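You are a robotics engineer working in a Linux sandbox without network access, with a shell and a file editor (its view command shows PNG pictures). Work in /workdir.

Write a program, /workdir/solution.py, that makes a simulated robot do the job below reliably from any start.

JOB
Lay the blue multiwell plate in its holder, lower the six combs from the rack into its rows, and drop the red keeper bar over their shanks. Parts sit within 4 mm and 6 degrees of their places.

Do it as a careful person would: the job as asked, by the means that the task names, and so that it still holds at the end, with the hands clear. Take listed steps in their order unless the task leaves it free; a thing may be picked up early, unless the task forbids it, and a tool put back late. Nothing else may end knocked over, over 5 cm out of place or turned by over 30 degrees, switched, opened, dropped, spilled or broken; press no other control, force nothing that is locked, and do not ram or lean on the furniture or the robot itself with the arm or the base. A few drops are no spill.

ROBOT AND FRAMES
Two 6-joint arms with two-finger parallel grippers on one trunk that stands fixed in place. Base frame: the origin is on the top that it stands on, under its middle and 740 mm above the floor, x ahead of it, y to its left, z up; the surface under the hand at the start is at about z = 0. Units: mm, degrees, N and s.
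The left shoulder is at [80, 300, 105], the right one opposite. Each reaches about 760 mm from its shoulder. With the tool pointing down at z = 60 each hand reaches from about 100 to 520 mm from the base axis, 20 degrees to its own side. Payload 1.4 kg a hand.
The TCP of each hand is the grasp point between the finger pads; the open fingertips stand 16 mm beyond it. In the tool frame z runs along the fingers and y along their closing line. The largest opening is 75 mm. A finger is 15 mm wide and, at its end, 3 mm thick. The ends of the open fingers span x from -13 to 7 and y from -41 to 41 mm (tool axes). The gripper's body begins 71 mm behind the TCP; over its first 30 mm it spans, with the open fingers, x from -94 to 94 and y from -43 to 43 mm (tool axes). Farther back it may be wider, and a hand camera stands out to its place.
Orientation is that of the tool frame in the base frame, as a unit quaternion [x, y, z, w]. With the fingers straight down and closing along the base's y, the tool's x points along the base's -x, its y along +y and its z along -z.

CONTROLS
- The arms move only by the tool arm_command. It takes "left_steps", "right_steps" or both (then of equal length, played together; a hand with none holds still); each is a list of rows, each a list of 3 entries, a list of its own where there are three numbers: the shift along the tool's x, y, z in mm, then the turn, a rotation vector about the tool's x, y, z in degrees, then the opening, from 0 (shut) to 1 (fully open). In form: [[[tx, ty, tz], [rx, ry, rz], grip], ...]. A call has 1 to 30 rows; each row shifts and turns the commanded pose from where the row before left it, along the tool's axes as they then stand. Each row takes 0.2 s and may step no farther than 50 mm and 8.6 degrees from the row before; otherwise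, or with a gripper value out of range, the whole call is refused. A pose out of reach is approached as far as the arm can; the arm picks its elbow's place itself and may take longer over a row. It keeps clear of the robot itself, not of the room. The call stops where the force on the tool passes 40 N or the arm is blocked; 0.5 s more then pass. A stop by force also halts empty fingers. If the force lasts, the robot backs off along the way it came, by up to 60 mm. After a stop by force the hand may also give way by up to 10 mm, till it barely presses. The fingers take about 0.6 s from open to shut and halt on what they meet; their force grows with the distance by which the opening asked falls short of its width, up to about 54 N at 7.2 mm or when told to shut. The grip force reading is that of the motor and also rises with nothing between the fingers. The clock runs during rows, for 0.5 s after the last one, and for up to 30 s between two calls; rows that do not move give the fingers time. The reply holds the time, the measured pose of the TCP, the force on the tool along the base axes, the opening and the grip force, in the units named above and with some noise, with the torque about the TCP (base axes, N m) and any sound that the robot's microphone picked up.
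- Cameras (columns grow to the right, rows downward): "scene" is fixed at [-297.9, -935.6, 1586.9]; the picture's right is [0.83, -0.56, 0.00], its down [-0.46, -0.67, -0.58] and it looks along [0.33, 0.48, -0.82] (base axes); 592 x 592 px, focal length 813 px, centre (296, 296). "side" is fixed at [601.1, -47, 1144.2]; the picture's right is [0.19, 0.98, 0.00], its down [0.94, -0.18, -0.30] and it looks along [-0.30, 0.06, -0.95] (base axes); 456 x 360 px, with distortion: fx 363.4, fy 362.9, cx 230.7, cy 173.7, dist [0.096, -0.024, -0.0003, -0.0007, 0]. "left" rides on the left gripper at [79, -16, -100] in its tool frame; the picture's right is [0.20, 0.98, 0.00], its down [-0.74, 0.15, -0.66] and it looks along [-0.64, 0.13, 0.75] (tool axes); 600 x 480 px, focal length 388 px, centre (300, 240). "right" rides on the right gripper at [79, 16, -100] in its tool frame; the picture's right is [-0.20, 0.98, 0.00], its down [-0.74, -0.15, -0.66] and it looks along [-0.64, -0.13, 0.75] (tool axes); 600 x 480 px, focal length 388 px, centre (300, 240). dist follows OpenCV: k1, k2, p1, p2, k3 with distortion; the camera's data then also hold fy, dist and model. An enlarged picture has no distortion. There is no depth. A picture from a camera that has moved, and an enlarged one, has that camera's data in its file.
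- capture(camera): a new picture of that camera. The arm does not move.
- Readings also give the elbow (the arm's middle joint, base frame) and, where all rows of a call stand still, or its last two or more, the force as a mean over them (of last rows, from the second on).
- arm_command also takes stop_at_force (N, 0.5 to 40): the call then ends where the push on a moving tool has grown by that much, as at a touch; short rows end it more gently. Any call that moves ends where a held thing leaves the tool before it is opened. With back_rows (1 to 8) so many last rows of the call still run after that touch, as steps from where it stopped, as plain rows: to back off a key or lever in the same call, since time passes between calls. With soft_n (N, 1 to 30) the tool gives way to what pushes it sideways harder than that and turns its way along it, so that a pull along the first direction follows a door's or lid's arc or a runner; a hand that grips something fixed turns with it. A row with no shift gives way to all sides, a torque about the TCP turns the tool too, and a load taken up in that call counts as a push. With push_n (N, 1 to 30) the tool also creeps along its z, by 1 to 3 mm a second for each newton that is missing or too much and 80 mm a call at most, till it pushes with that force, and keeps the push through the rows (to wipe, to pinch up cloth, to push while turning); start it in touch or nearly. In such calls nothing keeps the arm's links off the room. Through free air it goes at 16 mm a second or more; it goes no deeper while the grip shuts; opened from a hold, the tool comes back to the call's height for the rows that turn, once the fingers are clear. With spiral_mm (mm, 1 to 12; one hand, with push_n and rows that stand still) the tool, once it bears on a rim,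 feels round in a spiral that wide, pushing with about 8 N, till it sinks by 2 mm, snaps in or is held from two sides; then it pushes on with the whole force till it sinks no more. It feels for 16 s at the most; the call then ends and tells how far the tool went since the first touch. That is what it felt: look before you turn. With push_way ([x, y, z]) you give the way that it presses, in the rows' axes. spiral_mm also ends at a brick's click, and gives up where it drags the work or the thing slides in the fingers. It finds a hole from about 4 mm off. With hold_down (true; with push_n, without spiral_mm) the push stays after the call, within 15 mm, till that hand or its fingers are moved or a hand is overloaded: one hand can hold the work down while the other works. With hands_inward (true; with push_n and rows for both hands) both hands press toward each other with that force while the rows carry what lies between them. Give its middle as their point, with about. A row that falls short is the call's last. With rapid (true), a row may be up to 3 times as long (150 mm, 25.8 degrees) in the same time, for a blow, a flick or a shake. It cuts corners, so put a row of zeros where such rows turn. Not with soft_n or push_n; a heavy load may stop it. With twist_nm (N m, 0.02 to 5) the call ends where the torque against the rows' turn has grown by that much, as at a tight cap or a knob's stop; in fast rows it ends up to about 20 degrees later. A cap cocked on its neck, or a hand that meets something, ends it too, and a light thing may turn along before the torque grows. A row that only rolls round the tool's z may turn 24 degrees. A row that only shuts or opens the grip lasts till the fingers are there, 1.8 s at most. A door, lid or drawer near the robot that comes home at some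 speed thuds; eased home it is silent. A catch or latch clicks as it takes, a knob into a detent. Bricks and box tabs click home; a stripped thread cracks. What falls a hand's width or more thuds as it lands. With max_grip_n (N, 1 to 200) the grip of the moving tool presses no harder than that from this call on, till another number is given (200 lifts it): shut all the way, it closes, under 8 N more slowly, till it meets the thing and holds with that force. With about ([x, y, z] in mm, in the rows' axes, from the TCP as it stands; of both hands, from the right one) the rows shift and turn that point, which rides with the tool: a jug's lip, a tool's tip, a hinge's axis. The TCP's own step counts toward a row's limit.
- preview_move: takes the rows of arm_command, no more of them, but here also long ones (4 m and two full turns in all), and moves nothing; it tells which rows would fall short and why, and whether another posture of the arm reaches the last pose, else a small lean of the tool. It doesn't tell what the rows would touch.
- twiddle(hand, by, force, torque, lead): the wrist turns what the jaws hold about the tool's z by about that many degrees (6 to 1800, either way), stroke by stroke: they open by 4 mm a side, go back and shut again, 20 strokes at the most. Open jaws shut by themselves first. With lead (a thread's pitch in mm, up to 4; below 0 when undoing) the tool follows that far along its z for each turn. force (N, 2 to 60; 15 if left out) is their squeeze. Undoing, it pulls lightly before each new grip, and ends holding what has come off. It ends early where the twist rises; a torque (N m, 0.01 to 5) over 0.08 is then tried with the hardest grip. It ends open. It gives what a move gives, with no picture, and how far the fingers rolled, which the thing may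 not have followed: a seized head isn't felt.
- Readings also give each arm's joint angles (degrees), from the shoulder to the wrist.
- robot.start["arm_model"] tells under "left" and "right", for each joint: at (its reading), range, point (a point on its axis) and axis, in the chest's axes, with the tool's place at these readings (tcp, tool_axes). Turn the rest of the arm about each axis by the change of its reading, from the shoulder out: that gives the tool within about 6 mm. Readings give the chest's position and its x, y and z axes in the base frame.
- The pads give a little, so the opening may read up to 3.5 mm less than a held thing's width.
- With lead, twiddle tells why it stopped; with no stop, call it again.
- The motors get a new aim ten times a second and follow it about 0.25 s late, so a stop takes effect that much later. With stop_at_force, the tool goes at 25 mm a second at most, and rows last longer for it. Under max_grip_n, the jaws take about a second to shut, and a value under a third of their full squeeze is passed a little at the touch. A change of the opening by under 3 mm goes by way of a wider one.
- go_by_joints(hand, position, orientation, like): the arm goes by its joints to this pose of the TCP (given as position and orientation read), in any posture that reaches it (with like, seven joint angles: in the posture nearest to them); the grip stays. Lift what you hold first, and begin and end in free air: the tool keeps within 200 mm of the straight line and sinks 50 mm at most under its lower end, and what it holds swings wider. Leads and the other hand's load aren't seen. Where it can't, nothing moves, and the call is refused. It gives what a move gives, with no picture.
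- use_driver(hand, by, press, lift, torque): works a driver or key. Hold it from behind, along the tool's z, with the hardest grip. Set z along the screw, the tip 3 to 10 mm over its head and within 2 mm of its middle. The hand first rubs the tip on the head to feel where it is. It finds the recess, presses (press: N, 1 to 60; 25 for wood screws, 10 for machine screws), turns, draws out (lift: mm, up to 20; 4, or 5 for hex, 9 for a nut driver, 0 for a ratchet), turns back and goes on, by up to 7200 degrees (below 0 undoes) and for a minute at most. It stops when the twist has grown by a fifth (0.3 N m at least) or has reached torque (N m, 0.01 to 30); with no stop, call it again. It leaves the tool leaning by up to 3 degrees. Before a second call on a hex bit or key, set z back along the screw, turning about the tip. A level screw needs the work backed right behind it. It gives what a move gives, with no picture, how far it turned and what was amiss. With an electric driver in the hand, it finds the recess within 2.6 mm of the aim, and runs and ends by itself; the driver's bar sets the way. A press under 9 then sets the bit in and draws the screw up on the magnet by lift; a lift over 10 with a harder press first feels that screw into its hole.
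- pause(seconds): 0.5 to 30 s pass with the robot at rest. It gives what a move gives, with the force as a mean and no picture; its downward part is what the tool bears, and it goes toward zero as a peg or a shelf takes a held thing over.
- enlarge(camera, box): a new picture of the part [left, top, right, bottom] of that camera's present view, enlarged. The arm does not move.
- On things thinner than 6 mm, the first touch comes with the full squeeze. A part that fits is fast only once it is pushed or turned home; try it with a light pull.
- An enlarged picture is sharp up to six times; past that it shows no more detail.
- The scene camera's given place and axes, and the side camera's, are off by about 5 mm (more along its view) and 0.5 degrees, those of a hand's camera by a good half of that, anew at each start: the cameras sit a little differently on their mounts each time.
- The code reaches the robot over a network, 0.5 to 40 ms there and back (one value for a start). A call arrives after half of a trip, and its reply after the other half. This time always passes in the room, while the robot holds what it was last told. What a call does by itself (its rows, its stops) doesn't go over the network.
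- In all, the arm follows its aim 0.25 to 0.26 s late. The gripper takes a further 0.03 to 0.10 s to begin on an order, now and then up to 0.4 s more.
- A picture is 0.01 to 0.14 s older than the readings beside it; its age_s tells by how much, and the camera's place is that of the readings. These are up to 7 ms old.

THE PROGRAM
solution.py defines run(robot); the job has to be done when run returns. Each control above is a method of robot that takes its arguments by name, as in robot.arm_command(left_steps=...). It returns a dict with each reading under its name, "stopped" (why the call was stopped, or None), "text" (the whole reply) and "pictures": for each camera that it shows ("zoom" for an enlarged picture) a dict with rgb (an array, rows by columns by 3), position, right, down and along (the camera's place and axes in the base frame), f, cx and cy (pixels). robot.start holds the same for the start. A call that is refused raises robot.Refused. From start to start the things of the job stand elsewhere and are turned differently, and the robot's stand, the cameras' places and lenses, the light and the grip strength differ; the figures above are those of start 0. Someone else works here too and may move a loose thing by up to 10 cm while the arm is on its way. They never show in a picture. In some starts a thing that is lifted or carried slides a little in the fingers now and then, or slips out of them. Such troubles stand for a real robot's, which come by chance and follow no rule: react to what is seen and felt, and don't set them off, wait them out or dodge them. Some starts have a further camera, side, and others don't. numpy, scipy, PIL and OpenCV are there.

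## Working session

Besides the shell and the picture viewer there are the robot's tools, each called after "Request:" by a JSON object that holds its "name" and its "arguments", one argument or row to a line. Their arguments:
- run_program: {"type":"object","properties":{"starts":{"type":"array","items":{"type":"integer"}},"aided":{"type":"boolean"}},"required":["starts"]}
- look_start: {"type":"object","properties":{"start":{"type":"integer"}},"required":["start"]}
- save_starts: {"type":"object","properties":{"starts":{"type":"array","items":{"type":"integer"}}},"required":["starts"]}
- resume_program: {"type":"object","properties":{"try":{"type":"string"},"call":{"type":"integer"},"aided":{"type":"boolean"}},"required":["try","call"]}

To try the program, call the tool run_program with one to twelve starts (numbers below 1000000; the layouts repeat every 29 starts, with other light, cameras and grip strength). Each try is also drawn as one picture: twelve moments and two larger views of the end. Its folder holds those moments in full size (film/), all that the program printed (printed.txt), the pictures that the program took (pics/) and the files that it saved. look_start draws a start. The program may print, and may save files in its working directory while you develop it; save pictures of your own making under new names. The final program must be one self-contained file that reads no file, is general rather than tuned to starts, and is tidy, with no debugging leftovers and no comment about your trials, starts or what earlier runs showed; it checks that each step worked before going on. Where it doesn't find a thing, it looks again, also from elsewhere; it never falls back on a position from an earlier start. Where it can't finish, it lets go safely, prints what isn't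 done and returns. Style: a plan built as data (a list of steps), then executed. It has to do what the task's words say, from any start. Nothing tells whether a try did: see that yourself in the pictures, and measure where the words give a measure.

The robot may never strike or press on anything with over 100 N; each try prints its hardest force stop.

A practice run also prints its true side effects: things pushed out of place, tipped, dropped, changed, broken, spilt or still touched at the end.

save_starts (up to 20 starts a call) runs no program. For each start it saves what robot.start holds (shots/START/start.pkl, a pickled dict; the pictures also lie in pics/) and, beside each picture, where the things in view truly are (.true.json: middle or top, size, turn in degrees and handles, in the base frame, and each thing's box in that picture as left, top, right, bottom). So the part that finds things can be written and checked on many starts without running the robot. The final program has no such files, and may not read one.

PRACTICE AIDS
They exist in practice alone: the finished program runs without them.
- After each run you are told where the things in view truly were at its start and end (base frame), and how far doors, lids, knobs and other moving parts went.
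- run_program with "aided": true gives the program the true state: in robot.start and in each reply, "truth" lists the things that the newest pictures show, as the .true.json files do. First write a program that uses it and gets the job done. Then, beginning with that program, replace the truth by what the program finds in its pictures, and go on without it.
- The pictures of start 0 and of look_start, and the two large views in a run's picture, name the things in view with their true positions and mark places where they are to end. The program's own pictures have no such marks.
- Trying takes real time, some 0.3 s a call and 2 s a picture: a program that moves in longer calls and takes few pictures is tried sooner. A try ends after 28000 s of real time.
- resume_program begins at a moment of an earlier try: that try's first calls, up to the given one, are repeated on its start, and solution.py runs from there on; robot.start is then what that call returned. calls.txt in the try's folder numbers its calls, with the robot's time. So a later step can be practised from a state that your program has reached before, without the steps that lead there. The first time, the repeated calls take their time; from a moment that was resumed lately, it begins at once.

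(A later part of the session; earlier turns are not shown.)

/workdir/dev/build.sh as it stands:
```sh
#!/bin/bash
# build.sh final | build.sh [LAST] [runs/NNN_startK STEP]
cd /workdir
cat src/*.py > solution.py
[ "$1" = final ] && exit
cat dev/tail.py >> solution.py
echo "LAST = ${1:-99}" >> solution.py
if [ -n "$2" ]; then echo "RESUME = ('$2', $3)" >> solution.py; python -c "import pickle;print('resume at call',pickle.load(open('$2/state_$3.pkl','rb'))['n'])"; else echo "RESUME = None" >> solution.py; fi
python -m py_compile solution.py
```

```bash
cd /workdir; head -c 29000 src/60_job.py
```

```text
# ---------------------------------------------------------------- the job

# How far a body may be from where it is thought to be: x, y, z and the turns about them, in its own axes.
LOOSE = (100, 100, 20, 10, 10, 30)
ON_TABLE = (100, 100, 0.7, 0.2, 0.2, 30)
IN_RACK = (100, 100, 0.7, 3, 0.3, 30)
IN_HOLDER = (0.6, 0.6, 0.2, 0.1, 0.1, 0.3)
IN_HAND = (8, 8, 8, 4, 4, 4)
NEAR = (3, 3, 3, 1, 1, 1)
STILL = (1, 1, 1, 0.05, 0.05, 0.05)

SEAT_Z = -70.4  # of a comb's tips, above the plate's underside
SHOULDER_Z, SHANK_TOP_Z = 114.0, 146.0  # above a comb's tips
CARRY_Z = 110.0  # of the underside of what is carried over the holder
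FREE_Z = 215.0  # from here up an empty hand passes over everything


class Part(Body):
    """A body that gets handled: its weight, its width in the fingers, and the points that have to land well."""

    def __init__(self, name, shape, weight, width, play, probes):
        super().__init__(name, shape)
        self.weight, self.width, self.play, self.probes = weight, width, play, np.array(probes, float)
        self.held = None  # its pose in the tool frame
        self.trail = []  # its poses since it was last gripped, each with the arm's reading errors there

    def off(self, goal):
        """How far its probes are from where they would be at the goal: sideways, and up or down."""
        off = apply(self.T, self.probes) - apply(goal, self.probes)
        return norm(off[:, :2], axis=1).max(), np.abs(off[:, 2]).max()


def own_axes(slack, T):
    """The covariance for deviations that are given along a body's own axes."""
    R = block_diag(T[:3, :3], T[:3, :3]) * slack
    return R @ R.T


def found(fit):
    return fit.share > 0.45 and fit.hits > 40


def flat(T):
    return np.array([T[0, 3], T[1, 3], yaw_of(T)])


def length_of(spots):
    """Points along combs that stand at these spots (x, y, yaw)."""
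    yaw = np.radians(spots[..., None, 2:])
    return spots[..., None, :2] + np.linspace(-99, 99, 13)[:, None] * np.concatenate([np.cos(yaw), np.sin(yaw)], -1)


class Job:
    def __init__(self, robot):
        self.robot = robot
        self.left, self.right = Arm(robot, "left"), Arm(robot, "right")
        self.scene, self.scene_fix = robot.start["pictures"]["scene"], np.eye(4)
        self.holder, self.rack = Body("holder", holder_shape()), Body("rack", rack_shape())
        self.plate = Part("plate", plate_shape(), 2.5, 19.5, 5, box(-115, 115, -101, 101, 0, 0)[::2])
        self.bar = Part("keeper bar", bar_shape(), 1.2, 32, 20, [(-76, 0, 0), (76, 0, 0)])
        self.combs = [Part(f"comb {i + 1}", comb_shape(), 3.8, 16, 7, [(-85, 0, 0), (85, 0, 0)]) for i in range(6)]
        self.placed, self.retrying = [], False

    # ------------------------------------------------------------ looking

    def bodies(self):
        return [b for b in [self.holder, self.plate, self.rack, self.bar] + self.combs if b.T is not None]

    def screens(self):
        return self.left.screens() + self.right.screens()

    def hand_view(self, arm):
        picture = self.robot.capture(camera=arm.side)["pictures"][arm.side]
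        arm.q = arm.solve(camera_pose(picture) @ inv(arm.given_mount), arm.q)[0]
        return View(picture, arm.true() @ arm.mount, self.screens(), self.bodies())

    def scene_view(self, centre, radius):
        """The scene camera's view, enlarged round a point."""
        whole = View(self.scene, self.scene_fix @ camera_pose(self.scene))
        half = min(radius * whole.f / whole.depth(centre), whole.size.min() / 2)
        middle = np.clip(whole.project(centre), half, whole.size - half)
        frame = np.r_[middle - half, middle + half].round().astype(int).tolist()
        picture = self.robot.enlarge(camera="scene", box=frame)["pictures"]["zoom"]
        return View(picture, self.scene_fix @ camera_pose(picture), self.screens(), self.bodies())

    def calibrate(self, arm, view):
        """Find where the hand's camera sits, from the fingers in its picture."""
        own = View(view.picture, arm.given_mount)
        fingers = Body("fingers", finger_shape(arm.gap), np.eye(4))
        fit, = adjust([(own, fingers)], {own: (2.5, 2.5, 2.5, 0.25, 0.25, 0.25)}, WIDE)
        if fit.share > 0.5:
            arm.mount = own.T
            view.T = arm.true() @ arm.mount
        return fit.share > 0.5

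    def register(self, arm, view, body, slack, span):
        """Find the body in the hand's view, and fit both its pose and the arm's reading errors."""
        T, fit = seek(view, body, span)
        if not found(fit):
            return False
        anchors = {view: view.T}
        view.T = body.T @ inv(T) @ view.T
        adjust([(view, body)], {view: arm.camera_slack(), body: own_axes(slack, body.T)}, FINE, anchors)
        arm.learn(view)
        return True

    def find(self, arm, body, guess, span):
        """The level pose of a body that stands within span of the guess: by the scene camera, else by the hand's."""
        centre, foot = guess[:3, 3], arm.points[0]
        bearing = np.degrees(np.arctan2(*(centre - foot)[1::-1]))
        radius = max(norm((centre - foot)[:2]) - 220, 120)
        body.T = None
        for turn in (None, 0, -25, 25):
            if turn is not None:
                arm.swing(level(*foot[:2], 0, bearing + turn) @ tool_pose((radius, 0, FREE_Z), 0, 32), FULL_GAP)
            for camera in ("scene",) if turn is None else ("hand", "scene"):
                view = self.hand_view(arm) if camera == "hand" else self.scene_view(centre, span[0] + 140)
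                T, fit = seek(view, Body(body.name, body.shape, guess), span, 3000 if camera == "hand" else 1000)
                if found(fit):
                    eye = view.T[:3, 3]
                    return level(*eye + (T[:3, 3] - eye) * (centre[2] - eye[2]) / (T[2, 3] - eye[2]), yaw_of(T))
        raise Trouble(f"the {body.name} is nowhere to be seen")

    def racked(self):
        """The combs that are still to go, with their poses in the rack."""
        return {comb: pose((0, RACK_PITCH * j, RACK_FLOOR_Z)) for comb, j in zip(self.combs, SIX)
                if comb not in self.placed and comb.held is None}

    def set_rack(self, T):
        self.rack.T = T
        for comb, slot in self.racked().items():
            comb.T = None if T is None else T @ slot

    def find_rack(self):
        guess = level(345, 270, 0) if self.rack.T is None else self.rack.T
        tops = [s for comb, slot in self.racked().items() for s in placed(comb.shape[:4], slot)]
        self.set_rack(None)
        self.set_rack(self.find(self.left, Body("rack", self.rack.shape + tops), guess, (140, 140, 0, 0, 0, 40)))

    def lookout(self, arm):
        """From here the hand's camera sees the holder and what hangs over it."""
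        side = 1 if arm is self.left else -1
        holder = level(290, -45, RAIL_Z) if self.holder.T is None else self.holder.T
        poses = [holder @ tool_pose((-140, 160 * side, z), -47 * side, lean)
                 for lean in (30, 34, 38) for z in (150, 142, 134)]
        return max(poses, key=lambda T: min(arm.room(T), 4))

    def watch(self, arm):
        """The views from the lookout and of the scene camera, both tied to the holder."""
        view = self.hand_view(arm)
        view.unclear = WELL
        fit, = adjust([(view, self.holder)], {view: arm.camera_slack()}, COARSE)
        if fit.share < 0.6:
            view.T = arm.true() @ arm.mount
            if not self.register(arm, view, self.holder, (0.01,) * 6, (25, 25, 25, 6, 6, 6)):
                raise Trouble("the holder isn't to be seen from the lookout")
        arm.learn(view)
        return view, self.scene_view(apply(self.holder.T, (0, 0, 30)), 180)

    def check_hold(self, arm, part):
        """See how the part sits in the fingers now."""
        part.T = expected = arm.true() @ part.held
        view = self.hand_view(arm)
        fit, = adjust([(view, part)], {part: IN_HAND}, WIDE)
        if fit.share < 0.6:
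            T, other = seek(view, Body(part.name, part.shape, expected), (8, 8, 12, 15, 15, 15))
            if other.merit > fit.merit:
                part.T, fit = T, other
        if not found(fit):
            part.T = expected
            raise Trouble(f"the {part.name} isn't to be seen in the hand")
        part.held = inv(arm.true()) @ part.T
        return view

    def measure(self, arm, watcher, part):
        """Fit the held part, and the hand that holds it, to the holder: in the pictures of three cameras."""
        own, (seen, scene) = self.check_hold(arm, part), self.watch(watcher)
        part.T, fit = seek(seen, part, (15, 15, 12, 4, 4, 4), 200)
        adjust([(seen, part), (scene, part)], {part: IN_HAND}, COARSE)
        if not found(fit):
            raise Trouble(f"the {part.name} isn't to be seen over the holder")
        own.T = part.T @ inv(part.held) @ arm.mount
        marks = [self.holder] + self.placed
        if found(pooled(adjust([(own, b) for b in marks], {own: NEAR}, WIDE))):
            part.T = own.T @ inv(arm.mount) @ part.held
        own.T = part.T @ inv(part.held) @ arm.mount
        slack = {seen: NEAR, scene: STILL, own: NEAR, part: IN_HAND, **{b: IN_HOLDER for b in self.placed}}
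        adjust([(view, b) for view in (seen, scene, own) for b in marks + [part]], slack)
        arm.learn(own)
        part.held = inv(arm.true()) @ part.T

    def sits(self, watcher, part, goal):
        """Whether the part is seen to sit at its goal."""
        before, part.T = part.T, goal
        views = self.watch(watcher)
        fits = adjust([(view, part) for view in views], {part: NEAR}, COARSE)
        if found(fits[0]) and max(part.off(goal)) < 4:
            return True
        part.T = before
        return False

    # ------------------------------------------------------------ handling

    def take(self, arm, part, grasp, slack, opening, heights):
        """Come down on the part, looking at the first two heights, and grip it."""
        arm.move(shifted(part.T @ grasp, z=heights[0]), opening=opening)
        for span in ((18, 18, 12, 4, 4, 6), (5, 5, 5, 2, 2, 2)):
            if not self.register(arm, self.hand_view(arm), part, slack, span):
                raise Trouble(f"the {part.name} isn't where it was")
            arm.settle(shifted(part.T @ grasp, z=heights[1]), [(0, 0, 14)], 1.2, 3)
        arm.settle(part.T @ grasp, [(0, 0, 14)], 1.5, 1.5, speed=8, tries=3)
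        arm.grip(0)
        if abs(arm.gap - part.width + 1) > 3:
            raise Trouble(f"the fingers missed the {part.name}")
        part.held, part.trail = inv(arm.true()) @ part.T, [(part.T, arm.error.copy())]
        arm.load = part

    def carry(self, arm, part, *stops, speed=25.0):
        arm.weight = part.weight
        part.trail += [(T, arm.error.copy()) for T in stops]
        arm.move(*[T @ inv(part.held) for T in stops], speed=speed)
        part.T = arm.true() @ part.held

    def hold_at(self, arm, part, T, sideways, upward, **options):
        arm.settle(T @ inv(part.held), apply(part.held, part.probes), sideways, upward, **options)
        part.T = arm.true() @ part.held

    def line_up(self, arm, watcher, part, goal, height):
        """Bring the held part right over its goal, as the cameras see it."""
        self.measure(arm, watcher, part)
        for tolerance in (1.6, 1.8, 2.2, 3.0):
            self.hold_at(arm, part, shifted(goal(), z=height), 1.2, 2.5)
            self.measure(arm, watcher, part)
            aside, above = part.off(shifted(goal(), z=height))
            if aside < tolerance and above < 5:
                return
        raise Trouble(f"the {part.name} won't line up with its place")

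    def lower(self, arm, part, goal, heights):
        """Lower the part by stages; False if it comes to stand on something."""
        for height in heights:
            self.hold_at(arm, part, shifted(goal, z=height), 9, 9, speed=8, tries=1)
            if arm.miss(apply(part.held, part.probes))[1] > 7:
                return False
        arm.weight = 0.0
        self.hold_at(arm, part, shifted(goal, z=-1), 9, 9, speed=4, tries=1)
        return True

    def put(self, arm, watcher, part, goal, heights):
        """Line the part up at the first height and lower it through the others; let go once it sits."""
        for _ in range(3):
            self.line_up(arm, watcher, part, goal, heights[0])
            if self.lower(arm, part, goal(), heights[1:]) and self.sits(watcher, part, goal()):
                break
            self.carry(arm, part, shifted(goal(), z=heights[0] + 5), speed=10)
        else:
            raise Trouble(f"the {part.name} won't go down into its place")
        self.let_go(arm, part)
        if not self.sits(watcher, part, goal()):
            raise Trouble(f"the {part.name} doesn't sit in its place")
        self.placed.append(part)

    def let_go(self, arm, part):
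        arm.weight, arm.load, part.held = 0.0, None, None
        arm.grip(part.width + part.play)
        arm.move(shifted(arm.true(arm.aim), z=40), speed=10, fine=True)

    def put_back(self, arm, part):
        """Take the part back the way it came, and leave it where it was taken."""
        home, arm.weight = part.trail[0][0], part.weight
        for T, arm.error in part.trail[:0:-1]:
            arm.move(T @ inv(part.held), speed=15)
        arm.error = part.trail[0][1]
        self.hold_at(arm, part, shifted(home, z=min(45, part.trail[1][0][2, 3] - home[2, 3])), 1.2, 2.5)
        self.lower(arm, part, home, (20, 0))
        self.let_go(arm, part)

    def rise(self, arm):
        """Lift the empty hand into free air, leaning it out as far as its reach demands."""
        T, stops = arm.true(), []
        for height in np.arange(FREE_Z + 10, T[2, 3], -25)[::-1]:
            leaning = (shifted(T, z=height - T[2, 3]) @ pose(rotvec=(0, -lean, 0)) for lean in range(0, 48, 3))
            stops.append(max(leaning, key=lambda U: min(arm.room(U), 2)))
        if stops:
            arm.move(*stops, speed=15)

    def withdraw(self, arm):
        self.rise(arm)
        arm.swing(self.lookout(arm), FULL_GAP)

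    def route(self, comb, end, grasp):
        """Stops that take a comb round the other combs and the arms to the end pose. None if there is no way."""
        things = [length_of(flat(c.T)) for c in self.combs if c is not comb]
        things += [c[:, :2] for c in self.right.screens()[:4]]
        things.append(np.array(circle(*self.left.points[0], 70))[:, :2])
        obstacles = cKDTree(np.vstack(things))

        def clearance(spots):
            return obstacles.query(length_of(spots), distance_upper_bound=60)[0].min(-1).clip(0, 60)

        def lifted(spot):
            return level(*spot[:2], CARRY_Z, spot[2])

        ends = np.array([flat(comb.T), flat(end)])
        low = min(ends[0, 0], self.holder.T[0, 3] - 120), ends[1, 1], -135
        spots = np.random.default_rng(0).uniform(low, ends.max(0) + 10, (3000, 3))
        spots = spots[clearance(spots) > 42][:300]
        spots = np.array([*ends, *[s for s in spots if self.left.room(lifted(s) @ grasp) > 6]])
        length = norm((spots[:, None] - spots) * (1, 1, 1.7), axis=2)
        a, b = np.nonzero(length < 150)
        gap = clearance(spots[a] + (spots[b] - spots[a]) * np.linspace(0.1, 1, 10)[:, None, None]).min(0)
        cost = np.zeros_like(length)
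        cost[a, b] = (length[a, b] + 15) * (1 + ((60 - gap) / 15) ** 2) * (gap > 32)
        before, stops = dijkstra(cost, indices=0, return_predecessors=True)[1], [1]
        while before[stops[0]] > 0:
            stops.insert(0, before[stops[0]])
        return [lifted(s) for s in spots[stops]] if before[1] >= 0 else None

    def recover(self, put_back):
        """After a trouble: empty hands go to their lookouts; a held part stays in the hand or is put back."""
        for arm in (self.left, self.right):
            part = arm.load
            if part and arm.gap < part.width - 5:
                part.T, part.held, arm.load, arm.weight = arm.true() @ part.held, None, None, 0.0
            elif part and put_back:
                self.put_back(arm, part)
            if arm.load is None:
                if arm.opening == 0:
                    arm.grip(max(arm.gap + 5, 20))
                self.withdraw(arm)

    # ------------------------------------------------------------ steps

    def clear_hands(self):
        for arm in (self.left, self.right):
            self.withdraw(arm)

    def survey(self):
        """Find the holder, and set the cameras and the arms right by it."""
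        self.holder.T = self.find(self.left, self.holder, level(290, -45, RAIL_Z), (80, 80, 0, 0, 0, 10))
        for arm, slack in ((self.left, 30), (self.right, 10)):
            for lean in (0, 6, 12):
                arm.swing(self.lookout(arm) @ pose(rotvec=(0, -lean, 0)))
                view = self.hand_view(arm)
                if self.calibrate(arm, view):
                    break
            if not self.register(arm, view, self.holder, (slack, slack, 0.3, 0.05, 0.05, 0.5), (40, 40, 25, 6, 6, 6)):
                raise Trouble(f"the {arm.side} hand's camera doesn't show the holder")
        view = self.scene_view(self.holder.T[:3, 3], 200)
        T, fit = seek(view, self.holder, (40, 40, 0, 0, 0, 3))
        if found(fit):
            anchors = {view: view.T}
            view.T = self.holder.T @ inv(T) @ view.T
            adjust([(view, self.holder)], {view: (6, 6, 6, 0.6, 0.6, 0.6)}, FINE, anchors)
            self.scene_fix = view.T @ inv(camera_pose(view.picture))
        self.find_rack()

    def lay_plate(self):
        arm, watcher, plate = self.right, self.left, self.plate
        goal = self.holder.T @ level(0, 0, 0, -90)
        watcher.swing(self.lookout(watcher))
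        if self.retrying and plate.held is None and self.sits(watcher, plate, goal):
            self.placed.append(plate)
        if plate not in self.placed:
            if plate.held is None:
                self.fetch_plate(goal)
            self.check_hold(arm, plate)
            self.carry(arm, plate, levelled(plate.T, CARRY_Z), levelled(goal, CARRY_Z))
            self.put(arm, watcher, plate, lambda: goal, (18, 0))
        plate.T = levelled(plate.T, RAIL_Z)
        self.withdraw(arm)

    def fetch_plate(self, goal):
        arm, plate = self.right, self.plate
        plate.T = self.find(arm, plate, level(330, -330, REST_Z, -90), (170, 170, 0, 0, 0, 55))
        over = [levelled(T, CARRY_Z) for T in (plate.T, goal)]
        grasps = [tool_pose((0, ROW_PITCH / 2 - 3.5, 22.4), 90, lean) for lean in (12, 16, 20, 24)]
        grasp = max(grasps, key=lambda G: min(arm.room(*[T @ G for T in over + [plate.T, goal]]), 4))
        arm.swing(shifted(plate.T @ grasp, z=100) @ pose(rotvec=(0, -12, 0)))
        self.take(arm, plate, grasp, ON_TABLE, plate.width + plate.play, (70, 20))
        under_rail = apply(inv(self.holder.T) @ plate.T, plate.probes)[:, 1].max() + 150
        stops = [shifted(plate.T, z=8), shifted(plate.T, y=-under_rail, z=8)] if under_rail > 0 else [plate.T]
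        self.carry(arm, plate, *stops, levelled(stops[-1], CARRY_Z), speed=15)

    def lower_comb(self, index):
        arm, watcher, comb = self.left, self.right, self.combs[index]

        def goal():
            return self.plate.T @ pose((0, -ROW_PITCH * SIX[index], SEAT_Z))

        end = levelled(goal() @ pose((0, -25, 0)), CARRY_Z)
        if self.retrying and comb.held is None and self.sits(watcher, comb, goal()):
            self.placed.append(comb)
            return
        if comb.held is None:
            self.fetch_comb(comb, end, goal())
        self.check_hold(arm, comb)
        if comb.off(goal())[0] > 40:
            stops = self.route(comb, end, inv(comb.held))
            if not stops:
                raise Trouble(f"there is no way for {comb.name}")
            self.carry(arm, comb, *stops)
        self.put(arm, watcher, comb, goal, (97, 68, 35, 0))
        self.rise(arm)

    def fetch_comb(self, comb, end, goal):
        arm = self.left
        if self.retrying:
            self.find_rack()
        options = sorted(((turn, lean) for turn in (0, 10, 20, 30) for lean in (30, 35, 40, 45)),
                         key=lambda o: abs(o[0] - 20) + 2 * abs(o[1] - 35) + 2 * max(0, -o[0] - yaw_of(comb.T)))
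        grasps = [level(0, 0, 133, turn) @ tool_pose((-2.5, 0, 0), 0, lean) for turn, lean in options]
        poses = comb.T, levelled(comb.T, CARRY_Z), end, levelled(goal, CARRY_Z), goal
        grasp = max(grasps, key=lambda G: min(arm.room(*[T @ G for T in poses]), 8))
        slot = self.racked()[comb]
        arm.move(shifted(comb.T @ grasp, z=85), opening=40)
        self.take(arm, comb, grasp, IN_RACK, 40, (55, 22))
        self.set_rack(levelled(comb.T, RACK_FLOOR_Z) @ inv(slot))
        self.carry(arm, comb, comb.T @ pose((0, 0, 45)), levelled(comb.T, CARRY_Z), speed=12)

    def drop_bar(self):
        arm, watcher, bar = self.right, self.left, self.bar

        def goal():
            shanks = np.array([apply(comb.T, (0, 0, SHANK_TOP_Z - 8)) for comb in self.combs])
            x, y, _ = -SIX @ shanks
            return level(*shanks.mean(0)[:2], self.plate.T[2, 3] + SEAT_Z + SHOULDER_Z, np.degrees(np.arctan2(y, x)))

        self.withdraw(watcher)
        stops = [goal() @ pose((60, -170, 52)), goal() @ pose((0, 0, 52))]
        if self.retrying and bar.held is None and self.sits(watcher, bar, goal()):
            self.placed.append(bar)
            return
        if bar.held is None:
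            self.fetch_bar(stops)
        self.check_hold(arm, bar)
        if bar.off(goal())[0] > 40:
            self.carry(arm, bar, *stops)
        self.put(arm, watcher, bar, goal, (40, 15, 0))

    def fetch_bar(self, stops):
        arm, bar = self.right, self.bar
        guess = level(350, -470, 0, -20) if bar.T is None else levelled(bar.T, 0)
        bar.T = self.find(arm, bar, guess, (190, 190, 0, 0, 0, 90))
        ways = bar.T, bar.T @ level(0, 0, 0, 180)
        options = [(T, tool_pose((-5, 0, 18), 0, lean)) for lean in (28, 32, 36) for T in ways]
        bar.T, grasp = max(options, key=lambda o: min(8, arm.room(*[T @ o[1] for T in (
            o[0], shifted(o[0], z=110), *stops)])))
        arm.swing(shifted(bar.T @ grasp, z=140))
        self.take(arm, bar, grasp, ON_TABLE, bar.width + bar.play, (80, 25))
        self.carry(arm, bar, shifted(bar.T, z=100), speed=15)
```

```bash
cd /workdir; tail -c +29001 src/60_job.py; cat src/90_run.py
```

```text
PLAN = [("raise the hands", Job.clear_hands),
        ("find the holder and the rack", Job.survey),
        ("lay the plate in its holder", Job.lay_plate),
        *[(f"lower comb {i + 1} into its row", Job.lower_comb, i) for i in range(6)],
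        ("drop the keeper bar over the shanks", Job.drop_bar),
        ("take the hands clear", Job.clear_hands)]
ATTEMPTS = 4


def attempt(job, step, arguments):
    """Run a step until it has worked; False if it never does, with the hands empty and clear."""
    for count in range(ATTEMPTS):
        job.retrying = count > 0
        try:
            step(job, *arguments)
            return True
        except (Trouble, job.robot.Refused) as trouble:
            print(f"Trouble: {trouble}")
        try:
            job.recover(put_back=count % 2 == 1)
        except (Trouble, job.robot.Refused) as trouble:
            print(f"Trouble while backing off: {trouble}")
    return False


def run(robot):
    job = Job(robot)
    for index, (name, step, *arguments) in enumerate(PLAN):
        if not attempt(job, step, arguments):
            print("Not done: " + "; ".join(entry[0] for entry in PLAN[index:]))
            return
    print("Done: plate, six combs and keeper bar are in place.")
```

```bash
cd /workdir; dev/build.sh; wc -l solution.py; nproc; free -g
```

```text
1302 solution.py
2
               total        used        free      shared  buff/cache   available
Mem:               3           0           3           0           0           3
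Swap:              0           0           0
```

Request:
{"name": "run_program", "arguments": {
  "starts": [0,2,3,4,5,6,7,8,10,11],
  "aided": true
}}

```text
start 0: the program ran to its end; ended at 409 s after 346 calls; force stops 0; side effects: none; picture: runs/014_start0/film.png
truly, at the start (base frame, mm): blue multiwell plate middle [284.0, -337.0, 44.0], turned -52.0 degrees; slim pipette comb middle [426.0, 188.0, 81.0], turned 2.0 degrees; slim pipette comb middle [424.0, 230.0, 81.0], turned 2.0 degrees; slim pipette comb middle [422.0, 272.0, 81.0], turned 2.0 degrees; slim pipette comb middle [421.0, 314.0, 81.0], turned 2.0 degrees; slim pipette comb middle [419.0, 356.0, 81.0], turned 2.0 degrees; slim pipette comb middle [417.0, 398.0, 81.0], turned 2.0 degrees; keeper bar middle [235.0, -504.0, 7.0], turned 66.0 degrees; six-row rack middle [422.0, 291.0, 23.0], turned 2.0 degrees; rest block middle [284.0, -337.0, 17.0], turned -52.0 degrees; tube case middle [638.0, -447.0, 43.0], turned -89.0 degrees; plate case middle [638.0, 403.0, 43.0], turned -91.0 degrees; leaflet middle [645.0, 13.0, 142.0], turned -88.0 degrees
truly, at the end (base frame, mm): blue multiwell plate middle [308.0, -23.0, 86.0], turned -90.0 degrees; slim pipette comb middle [384.0, -22.0, 79.0], turned -90.0 degrees; slim pipette comb middle [354.0, -22.0, 79.0], turned -90.0 degrees; slim pipette comb middle [324.0, -22.0, 79.0], turned -90.0 degrees; slim pipette comb middle [293.0, -22.0, 79.0], turned -90.0 degrees; slim pipette comb middle [264.0, -23.0, 79.0], turned -90.0 degrees; slim pipette comb middle [417.0, 398.0, 81.0], turned 2.0 degrees; keeper bar middle [235.0, -504.0, 7.0], turned 66.0 degrees; rest block middle [284.0, -337.0, 17.0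], turned -52.0 degrees; six-row rack middle [421.0, 291.0, 23.0], turned 2.0 degrees
!!!!! Trouble in step 3 at call 57: the left arm was stopped: stopped in row 8 (left hand): the held thing left the tool; the commanded pose is now the measured one
!!!!! Trouble in step 4 at call 115: the left arm was stopped: stopped in row 9 (left hand): the held thing left the tool; the commanded pose is now the measured one
!!!!! Trouble in step 7 at call 244: the left arm was stopped: stopped in row 8 (left hand): the held thing left the tool; the commanded pose is now the measured one
!!!!! Trouble in step 8 at call 298: there is no way for comb 6
!!!!! Trouble in step 8 at call 301: there is no way for comb 6
!!!!! Trouble in step 8 at call 329: there is no way for comb 6
!!!!! Trouble in step 8 at call 332: there is no way for comb 6
Not done: lower comb 6 into its row; drop the keeper bar over the shanks; take the hands clear

start 2: the program ran to its end; ended at 371 s after 303 calls; force stops 0; side effects: none; picture: runs/014_start2/film.png
truly, at the start (base frame, mm): blue multiwell plate middle [297.0, -258.0, 44.0], turned -110.0 degrees; slim pipette comb middle [335.0, 192.0, 81.0], turned -25.0 degrees; slim pipette comb middle [353.0, 230.0, 81.0], turned -25.0 degrees; slim pipette comb middle [371.0, 269.0, 81.0], turned -25.0 degrees; slim pipette comb middle [388.0, 307.0, 81.0], turned -25.0 degrees; slim pipette comb middle [406.0, 345.0, 81.0], turned -25.0 degrees; slim pipette comb middle [424.0, 383.0, 81.0], turned -25.0 degrees; keeper bar middle [375.0, -457.0, 7.0], turned 36.0 degrees; rest block middle [297.0, -258.0, 17.0], turned -110.0 degrees; six-row rack middle [379.0, 286.0, 23.0], turned -25.0 degrees; tube case middle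 [638.0, -447.0, 43.0], turned -89.0 degrees; leaflet middle [642.0, 0.0, 142.0], turned -89.0 degrees; plate case middle [638.0, 403.0, 43.0], turned -91.0 degrees
truly, at the end (base frame, mm): blue multiwell plate middle [309.0, -23.0, 86.0], turned -90.0 degrees; slim pipette comb middle [386.0, -23.0, 79.0], turned -90.0 degrees; slim pipette comb middle [355.0, -23.0, 79.0], turned -90.0 degrees; slim pipette comb middle [325.0, -22.0, 79.0], turned -90.0 degrees; slim pipette comb middle [295.0, -23.0, 79.0], turned -90.0 degrees; slim pipette comb middle [264.0, -23.0, 79.0], turned -90.0 degrees; slim pipette comb middle [234.0, -22.0, 79.0], turned -90.0 degrees; keeper bar middle [310.0, -22.0, 127.0], turned 90.0 degrees; rest block middle [297.0, -258.0, 17.0], turned -110.0 degrees; six-row rack middle [379.0, 286.0, 23.0], turned -25.0 degrees
!!!!! Trouble in step 9 at call 259: the right arm was stopped: stopped in row 8 (right hand): the held thing left the tool; the commanded pose is now the measured one
Done: plate, six combs and keeper bar are in place.

start 3: the program ran to its end; ended at 327 s after 280 calls; force stops 0; side effects: none; picture: runs/014_start3/film.png
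truly, at the start (base frame, mm): blue multiwell plate middle [348.0, -333.0, 44.0], turned -101.0 degrees; slim pipette comb middle [310.0, 139.0, 81.0], turned 5.0 degrees; slim pipette comb middle [306.0, 181.0, 81.0], turned 5.0 degrees; slim pipette comb middle [302.0, 219.0, 81.0], turned 5.0 degrees; slim pipette comb middle [298.0, 265.0, 81.0], turned 5.0 degrees; slim pipette comb middle [294.0, 306.0, 81.0], turned 5.0 degrees; slim pipette comb middle [290.0, 348.0, 81.0], turned 5.0 degrees; keeper bar middle [332.0, -527.0, 7.0], turned -35.0 degrees; six-row rack middle [300.0, 242.0, 23.0], turned 5.0 degrees; rest block middle [348.0, -333.0, 17.0], turned -101.0 degrees; leaflet middle [576.0, -140.0, 142.0], turned -90.0 degrees; tube case middle [588.0, -497.0, 43.0], turned -88.0 degrees; plate case middle [588.0, 353.0, 43.0], turned -91.0 degrees
truly, at the end (base frame, mm): blue multiwell plate middle [259.0, -73.0, 86.0], turned -90.0 degrees; slim pipette comb middle [336.0, -73.0, 79.0], turned -90.0 degrees; slim pipette comb middle [305.0, -73.0, 79.0], turned -90.0 degrees; slim pipette comb middle [275.0, -73.0, 79.0], turned -90.0 degrees; slim pipette comb middle [244.0, -74.0, 79.0], turned -90.0 degrees; slim pipette comb middle [214.0, -73.0, 79.0], turned -90.0 degrees; slim pipette comb middle [184.0, -74.0, 79.0], turned -90.0 degrees; keeper bar middle [332.0, -527.0, 7.0], turned -35.0 degrees; six-row rack middle [300.0, 242.0, 23.0], turned 5.0 degrees; rest block middle [348.0, -333.0, 17.0], turned -101.0 degrees
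!!!!! Trouble in step 9 at call 255: the right hand can't reach its pose
!!!!! Trouble in step 9 at call 262: the right hand can't reach its pose
!!!!! Trouble in step 9 at call 270: the right hand can't reach its pose
!!!!! Trouble in step 9 at call 277: the right hand can't reach its pose
Not done: drop the keeper bar over the shanks; take the hands clear

start 4: the program ran to its end; ended at 353 s after 303 calls; force stops 0; side effects: none; picture: runs/014_start4/film.png
truly, at the start (base frame, mm): blue multiwell plate middle [330.0, -283.0, 44.0], turned -94.0 degrees; slim pipette comb middle [314.0, 226.0, 81.0], turned 12.0 degrees; slim pipette comb middle [305.0, 268.0, 81.0], turned 12.0 degrees; slim pipette comb middle [297.0, 309.0, 81.0], turned 12.0 degrees; slim pipette comb middle [287.0, 350.0, 81.0], turned 12.0 degrees; slim pipette comb middle [278.0, 391.0, 81.0], turned 12.0 degrees; slim pipette comb middle [269.0, 432.0, 81.0], turned 12.0 degrees; keeper bar middle [475.0, -382.0, 7.0], turned -8.0 degrees; rest block middle [330.0, -283.0, 17.0], turned -94.0 degrees; six-row rack middle [292.0, 327.0, 23.0], turned 12.0 degrees; plate case middle [638.0, 403.0, 43.0], turned -91.0 degrees; tube case middle [638.0, -447.0, 43.0], turned -89.0 degrees; leaflet middle [581.0, -34.0, 142.0], turned -88.0 degrees
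truly, at the end (base frame, mm): blue multiwell plate middle [309.0, -23.0, 86.0], turned -90.0 degrees; slim pipette comb middle [386.0, -23.0, 79.0], turned -90.0 degrees; slim pipette comb middle [355.0, -24.0, 79.0], turned -90.0 degrees; slim pipette comb middle [325.0, -24.0, 79.0], turned -90.0 degrees; slim pipette comb middle [294.0, -23.0, 79.0], turned -90.0 degrees; slim pipette comb middle [265.0, -23.0, 79.0], turned -90.0 degrees; slim pipette comb middle [269.0, 431.0, 81.0], turned 12.0 degrees; keeper bar middle [475.0, -382.0, 7.0], turned -8.0 degrees; rest block middle [330.0, -283.0, 17.0], turned -94.0 degrees; six-row rack middle [292.0, 327.0, 23.0], turned 12.0 degrees; leaflet middle [581.0, -34.0, 142.0], turned -88.0 degrees
!!!!! Trouble in step 8 at call 256: there is no way for comb 6
!!!!! Trouble in step 8 at call 259: there is no way for comb 6
!!!!! Trouble in step 8 at call 287: there is no way for comb 6
!!!!! Trouble in step 8 at call 290: there is no way for comb 6
Not done: lower comb 6 into its row; drop the keeper bar over the shanks; take the hands clear

start 5: the program ran to its end; ended at 340 s after 295 calls; force stops 0; side effects: none; picture: runs/014_start5/film.png
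truly, at the start (base frame, mm): blue multiwell plate middle [308.0, -291.0, 44.0], turned -128.0 degrees; slim pipette comb middle [345.0, 169.0, 81.0], turned -15.0 degrees; slim pipette comb middle [355.0, 210.0, 81.0], turned -15.0 degrees; slim pipette comb middle [366.0, 251.0, 81.0], turned -15.0 degrees; slim pipette comb middle [377.0, 291.0, 81.0], turned -15.0 degrees; slim pipette comb middle [387.0, 332.0, 81.0], turned -15.0 degrees; slim pipette comb middle [398.0, 372.0, 81.0], turned -15.0 degrees; keeper bar middle [321.0, -471.0, 7.0], turned -86.0 degrees; six-row rack middle [371.0, 269.0, 23.0], turned -15.0 degrees; rest block middle [308.0, -291.0, 17.0], turned -128.0 degrees; tube case middle [638.0, -447.0, 43.0], turned -89.0 degrees; leaflet middle [641.0, -94.0, 142.0], turned -91.0 degrees; plate case middle [638.0, 403.0, 43.0], turned -91.0 degrees
truly, at the end (base frame, mm): blue multiwell plate middle [309.0, -23.0, 86.0], turned -90.0 degrees; slim pipette comb middle [386.0, -23.0, 79.0], turned -90.0 degrees; slim pipette comb middle [355.0, -23.0, 79.0], turned -90.0 degrees; slim pipette comb middle [325.0, -23.0, 79.0], turned -90.0 degrees; slim pipette comb middle [294.0, -24.0, 79.0], turned -90.0 degrees; slim pipette comb middle [264.0, -24.0, 79.0], turned -90.0 degrees; slim pipette comb middle [233.0, -24.0, 79.0], turned -90.0 degrees; keeper bar middle [310.0, -24.0, 127.0], turned -90.0 degrees; rest block middle [308.0, -291.0, 17.0], turned -128.0 degrees; six-row rack middle [371.0, 269.0, 23.0], turned -15.0 degrees
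Done: plate, six combs and keeper bar are in place.

start 6: the program ran to its end; ended at 357 s after 291 calls; force stops 0; side effects: none; picture: runs/014_start6/film.png
truly, at the start (base frame, mm): blue multiwell plate middle [251.0, -346.0, 44.0], turned -73.0 degrees; slim pipette comb middle [313.0, 134.0, 81.0], turned -16.0 degrees; slim pipette comb middle [325.0, 174.0, 81.0], turned -16.0 degrees; slim pipette comb middle [335.0, 211.0, 81.0], turned -16.0 degrees; slim pipette comb middle [348.0, 255.0, 81.0], turned -16.0 degrees; slim pipette comb middle [359.0, 295.0, 81.0], turned -16.0 degrees; slim pipette comb middle [371.0, 336.0, 81.0], turned -16.0 degrees; keeper bar middle [289.0, -554.0, 7.0], turned -155.0 degrees; six-row rack middle [342.0, 233.0, 23.0], turned -16.0 degrees; rest block middle [251.0, -346.0, 17.0], turned -73.0 degrees; leaflet middle [585.0, -75.0, 142.0], turned -93.0 degrees; tube case middle [588.0, -497.0, 43.0], turned -89.0 degrees; plate case middle [588.0, 353.0, 43.0], turned -91.0 degrees
truly, at the end (base frame, mm): blue multiwell plate middle [258.0, -73.0, 86.0], turned -90.0 degrees; slim pipette comb middle [335.0, -73.0, 79.0], turned -90.0 degrees; slim pipette comb middle [305.0, -73.0, 79.0], turned -90.0 degrees; slim pipette comb middle [274.0, -73.0, 79.0], turned -90.0 degrees; slim pipette comb middle [244.0, -73.0, 79.0], turned -90.0 degrees; slim pipette comb middle [213.0, -74.0, 79.0], turned -90.0 degrees; slim pipette comb middle [183.0, -73.0, 79.0], turned -90.0 degrees; keeper bar middle [260.0, -74.0, 127.0], turned -90.0 degrees; rest block middle [251.0, -346.0, 17.0], turned -73.0 degrees; six-row rack middle [342.0, 233.0, 23.0], turned -16.0 degrees
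Done: plate, six combs and keeper bar are in place.

start 7: the program ran to its end; ended at 69 s after 70 calls; force stops 0; side effects: none; picture: runs/014_start7/film.png
truly, at the start (base frame, mm): blue multiwell plate middle [300.0, -374.0, 44.0], turned -94.0 degrees; slim pipette comb middle [367.0, 136.0, 81.0], turned 16.0 degrees; slim pipette comb middle [356.0, 176.0, 81.0], turned 16.0 degrees; slim pipette comb middle [344.0, 217.0, 81.0], turned 16.0 degrees; slim pipette comb middle [333.0, 257.0, 81.0], turned 16.0 degrees; slim pipette comb middle [322.0, 298.0, 81.0], turned 16.0 degrees; slim pipette comb middle [310.0, 338.0, 81.0], turned 16.0 degrees; keeper bar middle [329.0, -543.0, 7.0], turned 103.0 degrees; six-row rack middle [339.0, 235.0, 23.0], turned 16.0 degrees; rest block middle [300.0, -374.0, 17.0], turned -94.0 degrees; plate case middle [588.0, 353.0, 43.0], turned -91.0 degrees; tube case middle [588.0, -497.0, 43.0], turned -88.0 degrees; leaflet middle [595.0, -58.0, 142.0], turned -90.0 degrees
truly, at the end (base frame, mm): blue multiwell plate middle [257.0, -73.0, 86.0], turned -90.0 degrees; slim pipette comb middle [367.0, 136.0, 81.0], turned 16.0 degrees; slim pipette comb middle [356.0, 176.0, 81.0], turned 16.0 degrees; slim pipette comb middle [344.0, 217.0, 81.0], turned 16.0 degrees; slim pipette comb middle [333.0, 257.0, 81.0], turned 16.0 degrees; slim pipette comb middle [322.0, 298.0, 81.0], turned 16.0 degrees; slim pipette comb middle [310.0, 338.0, 81.0], turned 16.0 degrees; keeper bar middle [329.0, -543.0, 7.0], turned 103.0 degrees; six-row rack middle [339.0, 235.0, 23.0], turned 16.0 degrees; leaflet middle [595.0, -58.0, 142.0], turned -90.0 degrees; rest block middle [300.0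, -374.0, 17.0], turned -94.0 degrees
!!!!! Trouble in step 2 at call 46: the right hand can't reach its pose
!!!!! Trouble in step 2 at call 53: the right hand can't reach its pose
!!!!! Trouble in step 2 at call 60: the right hand can't reach its pose
!!!!! Trouble in step 2 at call 67: the right hand can't reach its pose
Not done: lay the plate in its holder; lower comb 1 into its row; lower comb 2 into its row; lower comb 3 into its row; lower comb 4 into its row; lower comb 5 into its row; lower comb 6 into its row; drop the keeper bar over the shanks; take the hands clear

start 8: the program ran to its end; ended at 376 s after 336 calls; force stops 0; side effects: none; picture: runs/014_start8/film.png
truly, at the start (base frame, mm): blue multiwell plate middle [339.0, -284.0, 44.0], turned -100.0 degrees; slim pipette comb middle [398.0, 186.0, 81.0], turned 0.0 degrees; slim pipette comb middle [398.0, 228.0, 81.0], turned 0.0 degrees; slim pipette comb middle [399.0, 270.0, 81.0], turned 0.0 degrees; slim pipette comb middle [399.0, 312.0, 81.0], turned 0.0 degrees; slim pipette comb middle [399.0, 354.0, 81.0], turned 0.0 degrees; slim pipette comb middle [400.0, 396.0, 81.0], turned 0.0 degrees; keeper bar middle [445.0, -477.0, 7.0], turned -41.0 degrees; rest block middle [339.0, -284.0, 17.0], turned -100.0 degrees; six-row rack middle [399.0, 289.0, 23.0], turned 0.0 degrees; leaflet middle [586.0, -71.0, 142.0], turned -95.0 degrees; tube case middle [638.0, -447.0, 43.0], turned -89.0 degrees; plate case middle [638.0, 403.0, 43.0], turned -91.0 degrees
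truly, at the end (base frame, mm): blue multiwell plate middle [308.0, -22.0, 86.0], turned -90.0 degrees; slim pipette comb middle [385.0, -24.0, 79.0], turned -90.0 degrees; slim pipette comb middle [355.0, -23.0, 79.0], turned -90.0 degrees; slim pipette comb middle [324.0, -21.0, 79.0], turned -90.0 degrees; slim pipette comb middle [294.0, -22.0, 79.0], turned -90.0 degrees; slim pipette comb middle [263.0, -23.0, 79.0], turned -90.0 degrees; slim pipette comb middle [400.0, 396.0, 81.0], turned 0.0 degrees; keeper bar middle [445.0, -477.0, 7.0], turned -41.0 degrees; rest block middle [339.0, -284.0, 17.0], turned -100.0 degrees; six-row rack middle [399.0, 289.0, 23.0], turned 0.0 degrees; leaflet middle [586.0, -71.0, 142.0], turned -95.0 degrees
!!!!! Trouble in step 8 at call 284: there is no way for comb 6
!!!!! Trouble in step 8 at call 287: there is no way for comb 6
!!!!! Trouble in step 8 at call 321: there is no way for comb 6
!!!!! Trouble in step 8 at call 323: there is no way for comb 6
Not done: lower comb 6 into its row; drop the keeper bar over the shanks; take the hands clear

start 10: the program ran to its end; ended at 354 s after 309 calls; force stops 0; side effects: none; picture: runs/014_start10/film.png
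truly, at the start (base frame, mm): blue multiwell plate middle [301.0, -364.0, 44.0], turned -102.0 degrees; slim pipette comb middle [243.0, 178.0, 81.0], turned -22.0 degrees; slim pipette comb middle [260.0, 216.0, 81.0], turned -22.0 degrees; slim pipette comb middle [274.0, 256.0, 81.0], turned -22.0 degrees; slim pipette comb middle [288.0, 291.0, 81.0], turned -22.0 degrees; slim pipette comb middle [305.0, 331.0, 81.0], turned -22.0 degrees; slim pipette comb middle [322.0, 372.0, 81.0], turned -22.0 degrees; keeper bar middle [333.0, -550.0, 7.0], turned -48.0 degrees; rest block middle [301.0, -364.0, 17.0], turned -102.0 degrees; six-row rack middle [282.0, 273.0, 23.0], turned -22.0 degrees; plate case middle [588.0, 353.0, 43.0], turned -92.0 degrees; leaflet middle [553.0, -111.0, 142.0], turned -97.0 degrees; tube case middle [588.0, -497.0, 43.0], turned -89.0 degrees
truly, at the end (base frame, mm): blue multiwell plate middle [259.0, -73.0, 86.0], turned -90.0 degrees; slim pipette comb middle [336.0, -73.0, 79.0], turned -90.0 degrees; slim pipette comb middle [306.0, -73.0, 79.0], turned -90.0 degrees; slim pipette comb middle [275.0, -74.0, 79.0], turned -90.0 degrees; slim pipette comb middle [245.0, -73.0, 79.0], turned -90.0 degrees; slim pipette comb middle [215.0, -73.0, 79.0], turned -90.0 degrees; slim pipette comb middle [184.0, -74.0, 79.0], turned -90.0 degrees; keeper bar middle [260.0, -73.0, 127.0], turned -90.0 degrees; rest block middle [301.0, -364.0, 17.0], turned -102.0 degrees; six-row rack middle [282.0, 273.0, 23.0], turned -22.0 degrees
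Done: plate, six combs and keeper bar are in place.

start 11: the program ran to its end; ended at 389 s after 327 calls; force stops 0; side effects: none; picture: runs/014_start11/film.png
truly, at the start (base frame, mm): blue multiwell plate middle [303.0, -363.0, 44.0], turned -72.0 degrees; slim pipette comb middle [382.0, 157.0, 81.0], turned 4.0 degrees; slim pipette comb middle [378.0, 199.0, 81.0], turned 4.0 degrees; slim pipette comb middle [375.0, 241.0, 81.0], turned 4.0 degrees; slim pipette comb middle [372.0, 283.0, 81.0], turned 4.0 degrees; slim pipette comb middle [369.0, 325.0, 81.0], turned 4.0 degrees; slim pipette comb middle [365.0, 367.0, 81.0], turned 4.0 degrees; keeper bar middle [444.0, -514.0, 7.0], turned -85.0 degrees; six-row rack middle [374.0, 260.0, 23.0], turned 4.0 degrees; rest block middle [303.0, -363.0, 17.0], turned -72.0 degrees; tube case middle [638.0, -447.0, 43.0], turned -89.0 degrees; plate case middle [638.0, 403.0, 43.0], turned -92.0 degrees; leaflet middle [617.0, -40.0, 142.0], turned -83.0 degrees
truly, at the end (base frame, mm): blue multiwell plate middle [309.0, -23.0, 86.0], turned -90.0 degrees; slim pipette comb middle [386.0, -23.0, 79.0], turned -90.0 degrees; slim pipette comb middle [356.0, -23.0, 79.0], turned -90.0 degrees; slim pipette comb middle [325.0, -23.0, 79.0], turned -90.0 degrees; slim pipette comb middle [295.0, -23.0, 79.0], turned -90.0 degrees; slim pipette comb middle [265.0, -23.0, 79.0], turned -90.0 degrees; slim pipette comb middle [234.0, -23.0, 79.0], turned -90.0 degrees; keeper bar middle [310.0, -23.0, 127.0], turned -90.0 degrees; rest block middle [303.0, -363.0, 17.0], turned -72.0 degrees; six-row rack middle [374.0, 260.0, 23.0], turned 4.0 degrees
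!!!!! Trouble in step 4 at call 86: the left arm was stopped: stopped in row 7 (left hand): the held thing left the tool; the commanded pose is now the measured one
!!!!! Trouble in step 5 at call 134: the left arm was stopped: stopped in row 9 (left hand): the held thing left the tool; the commanded pose is now the measured one
Done: plate, six combs and keeper bar are in place.
```

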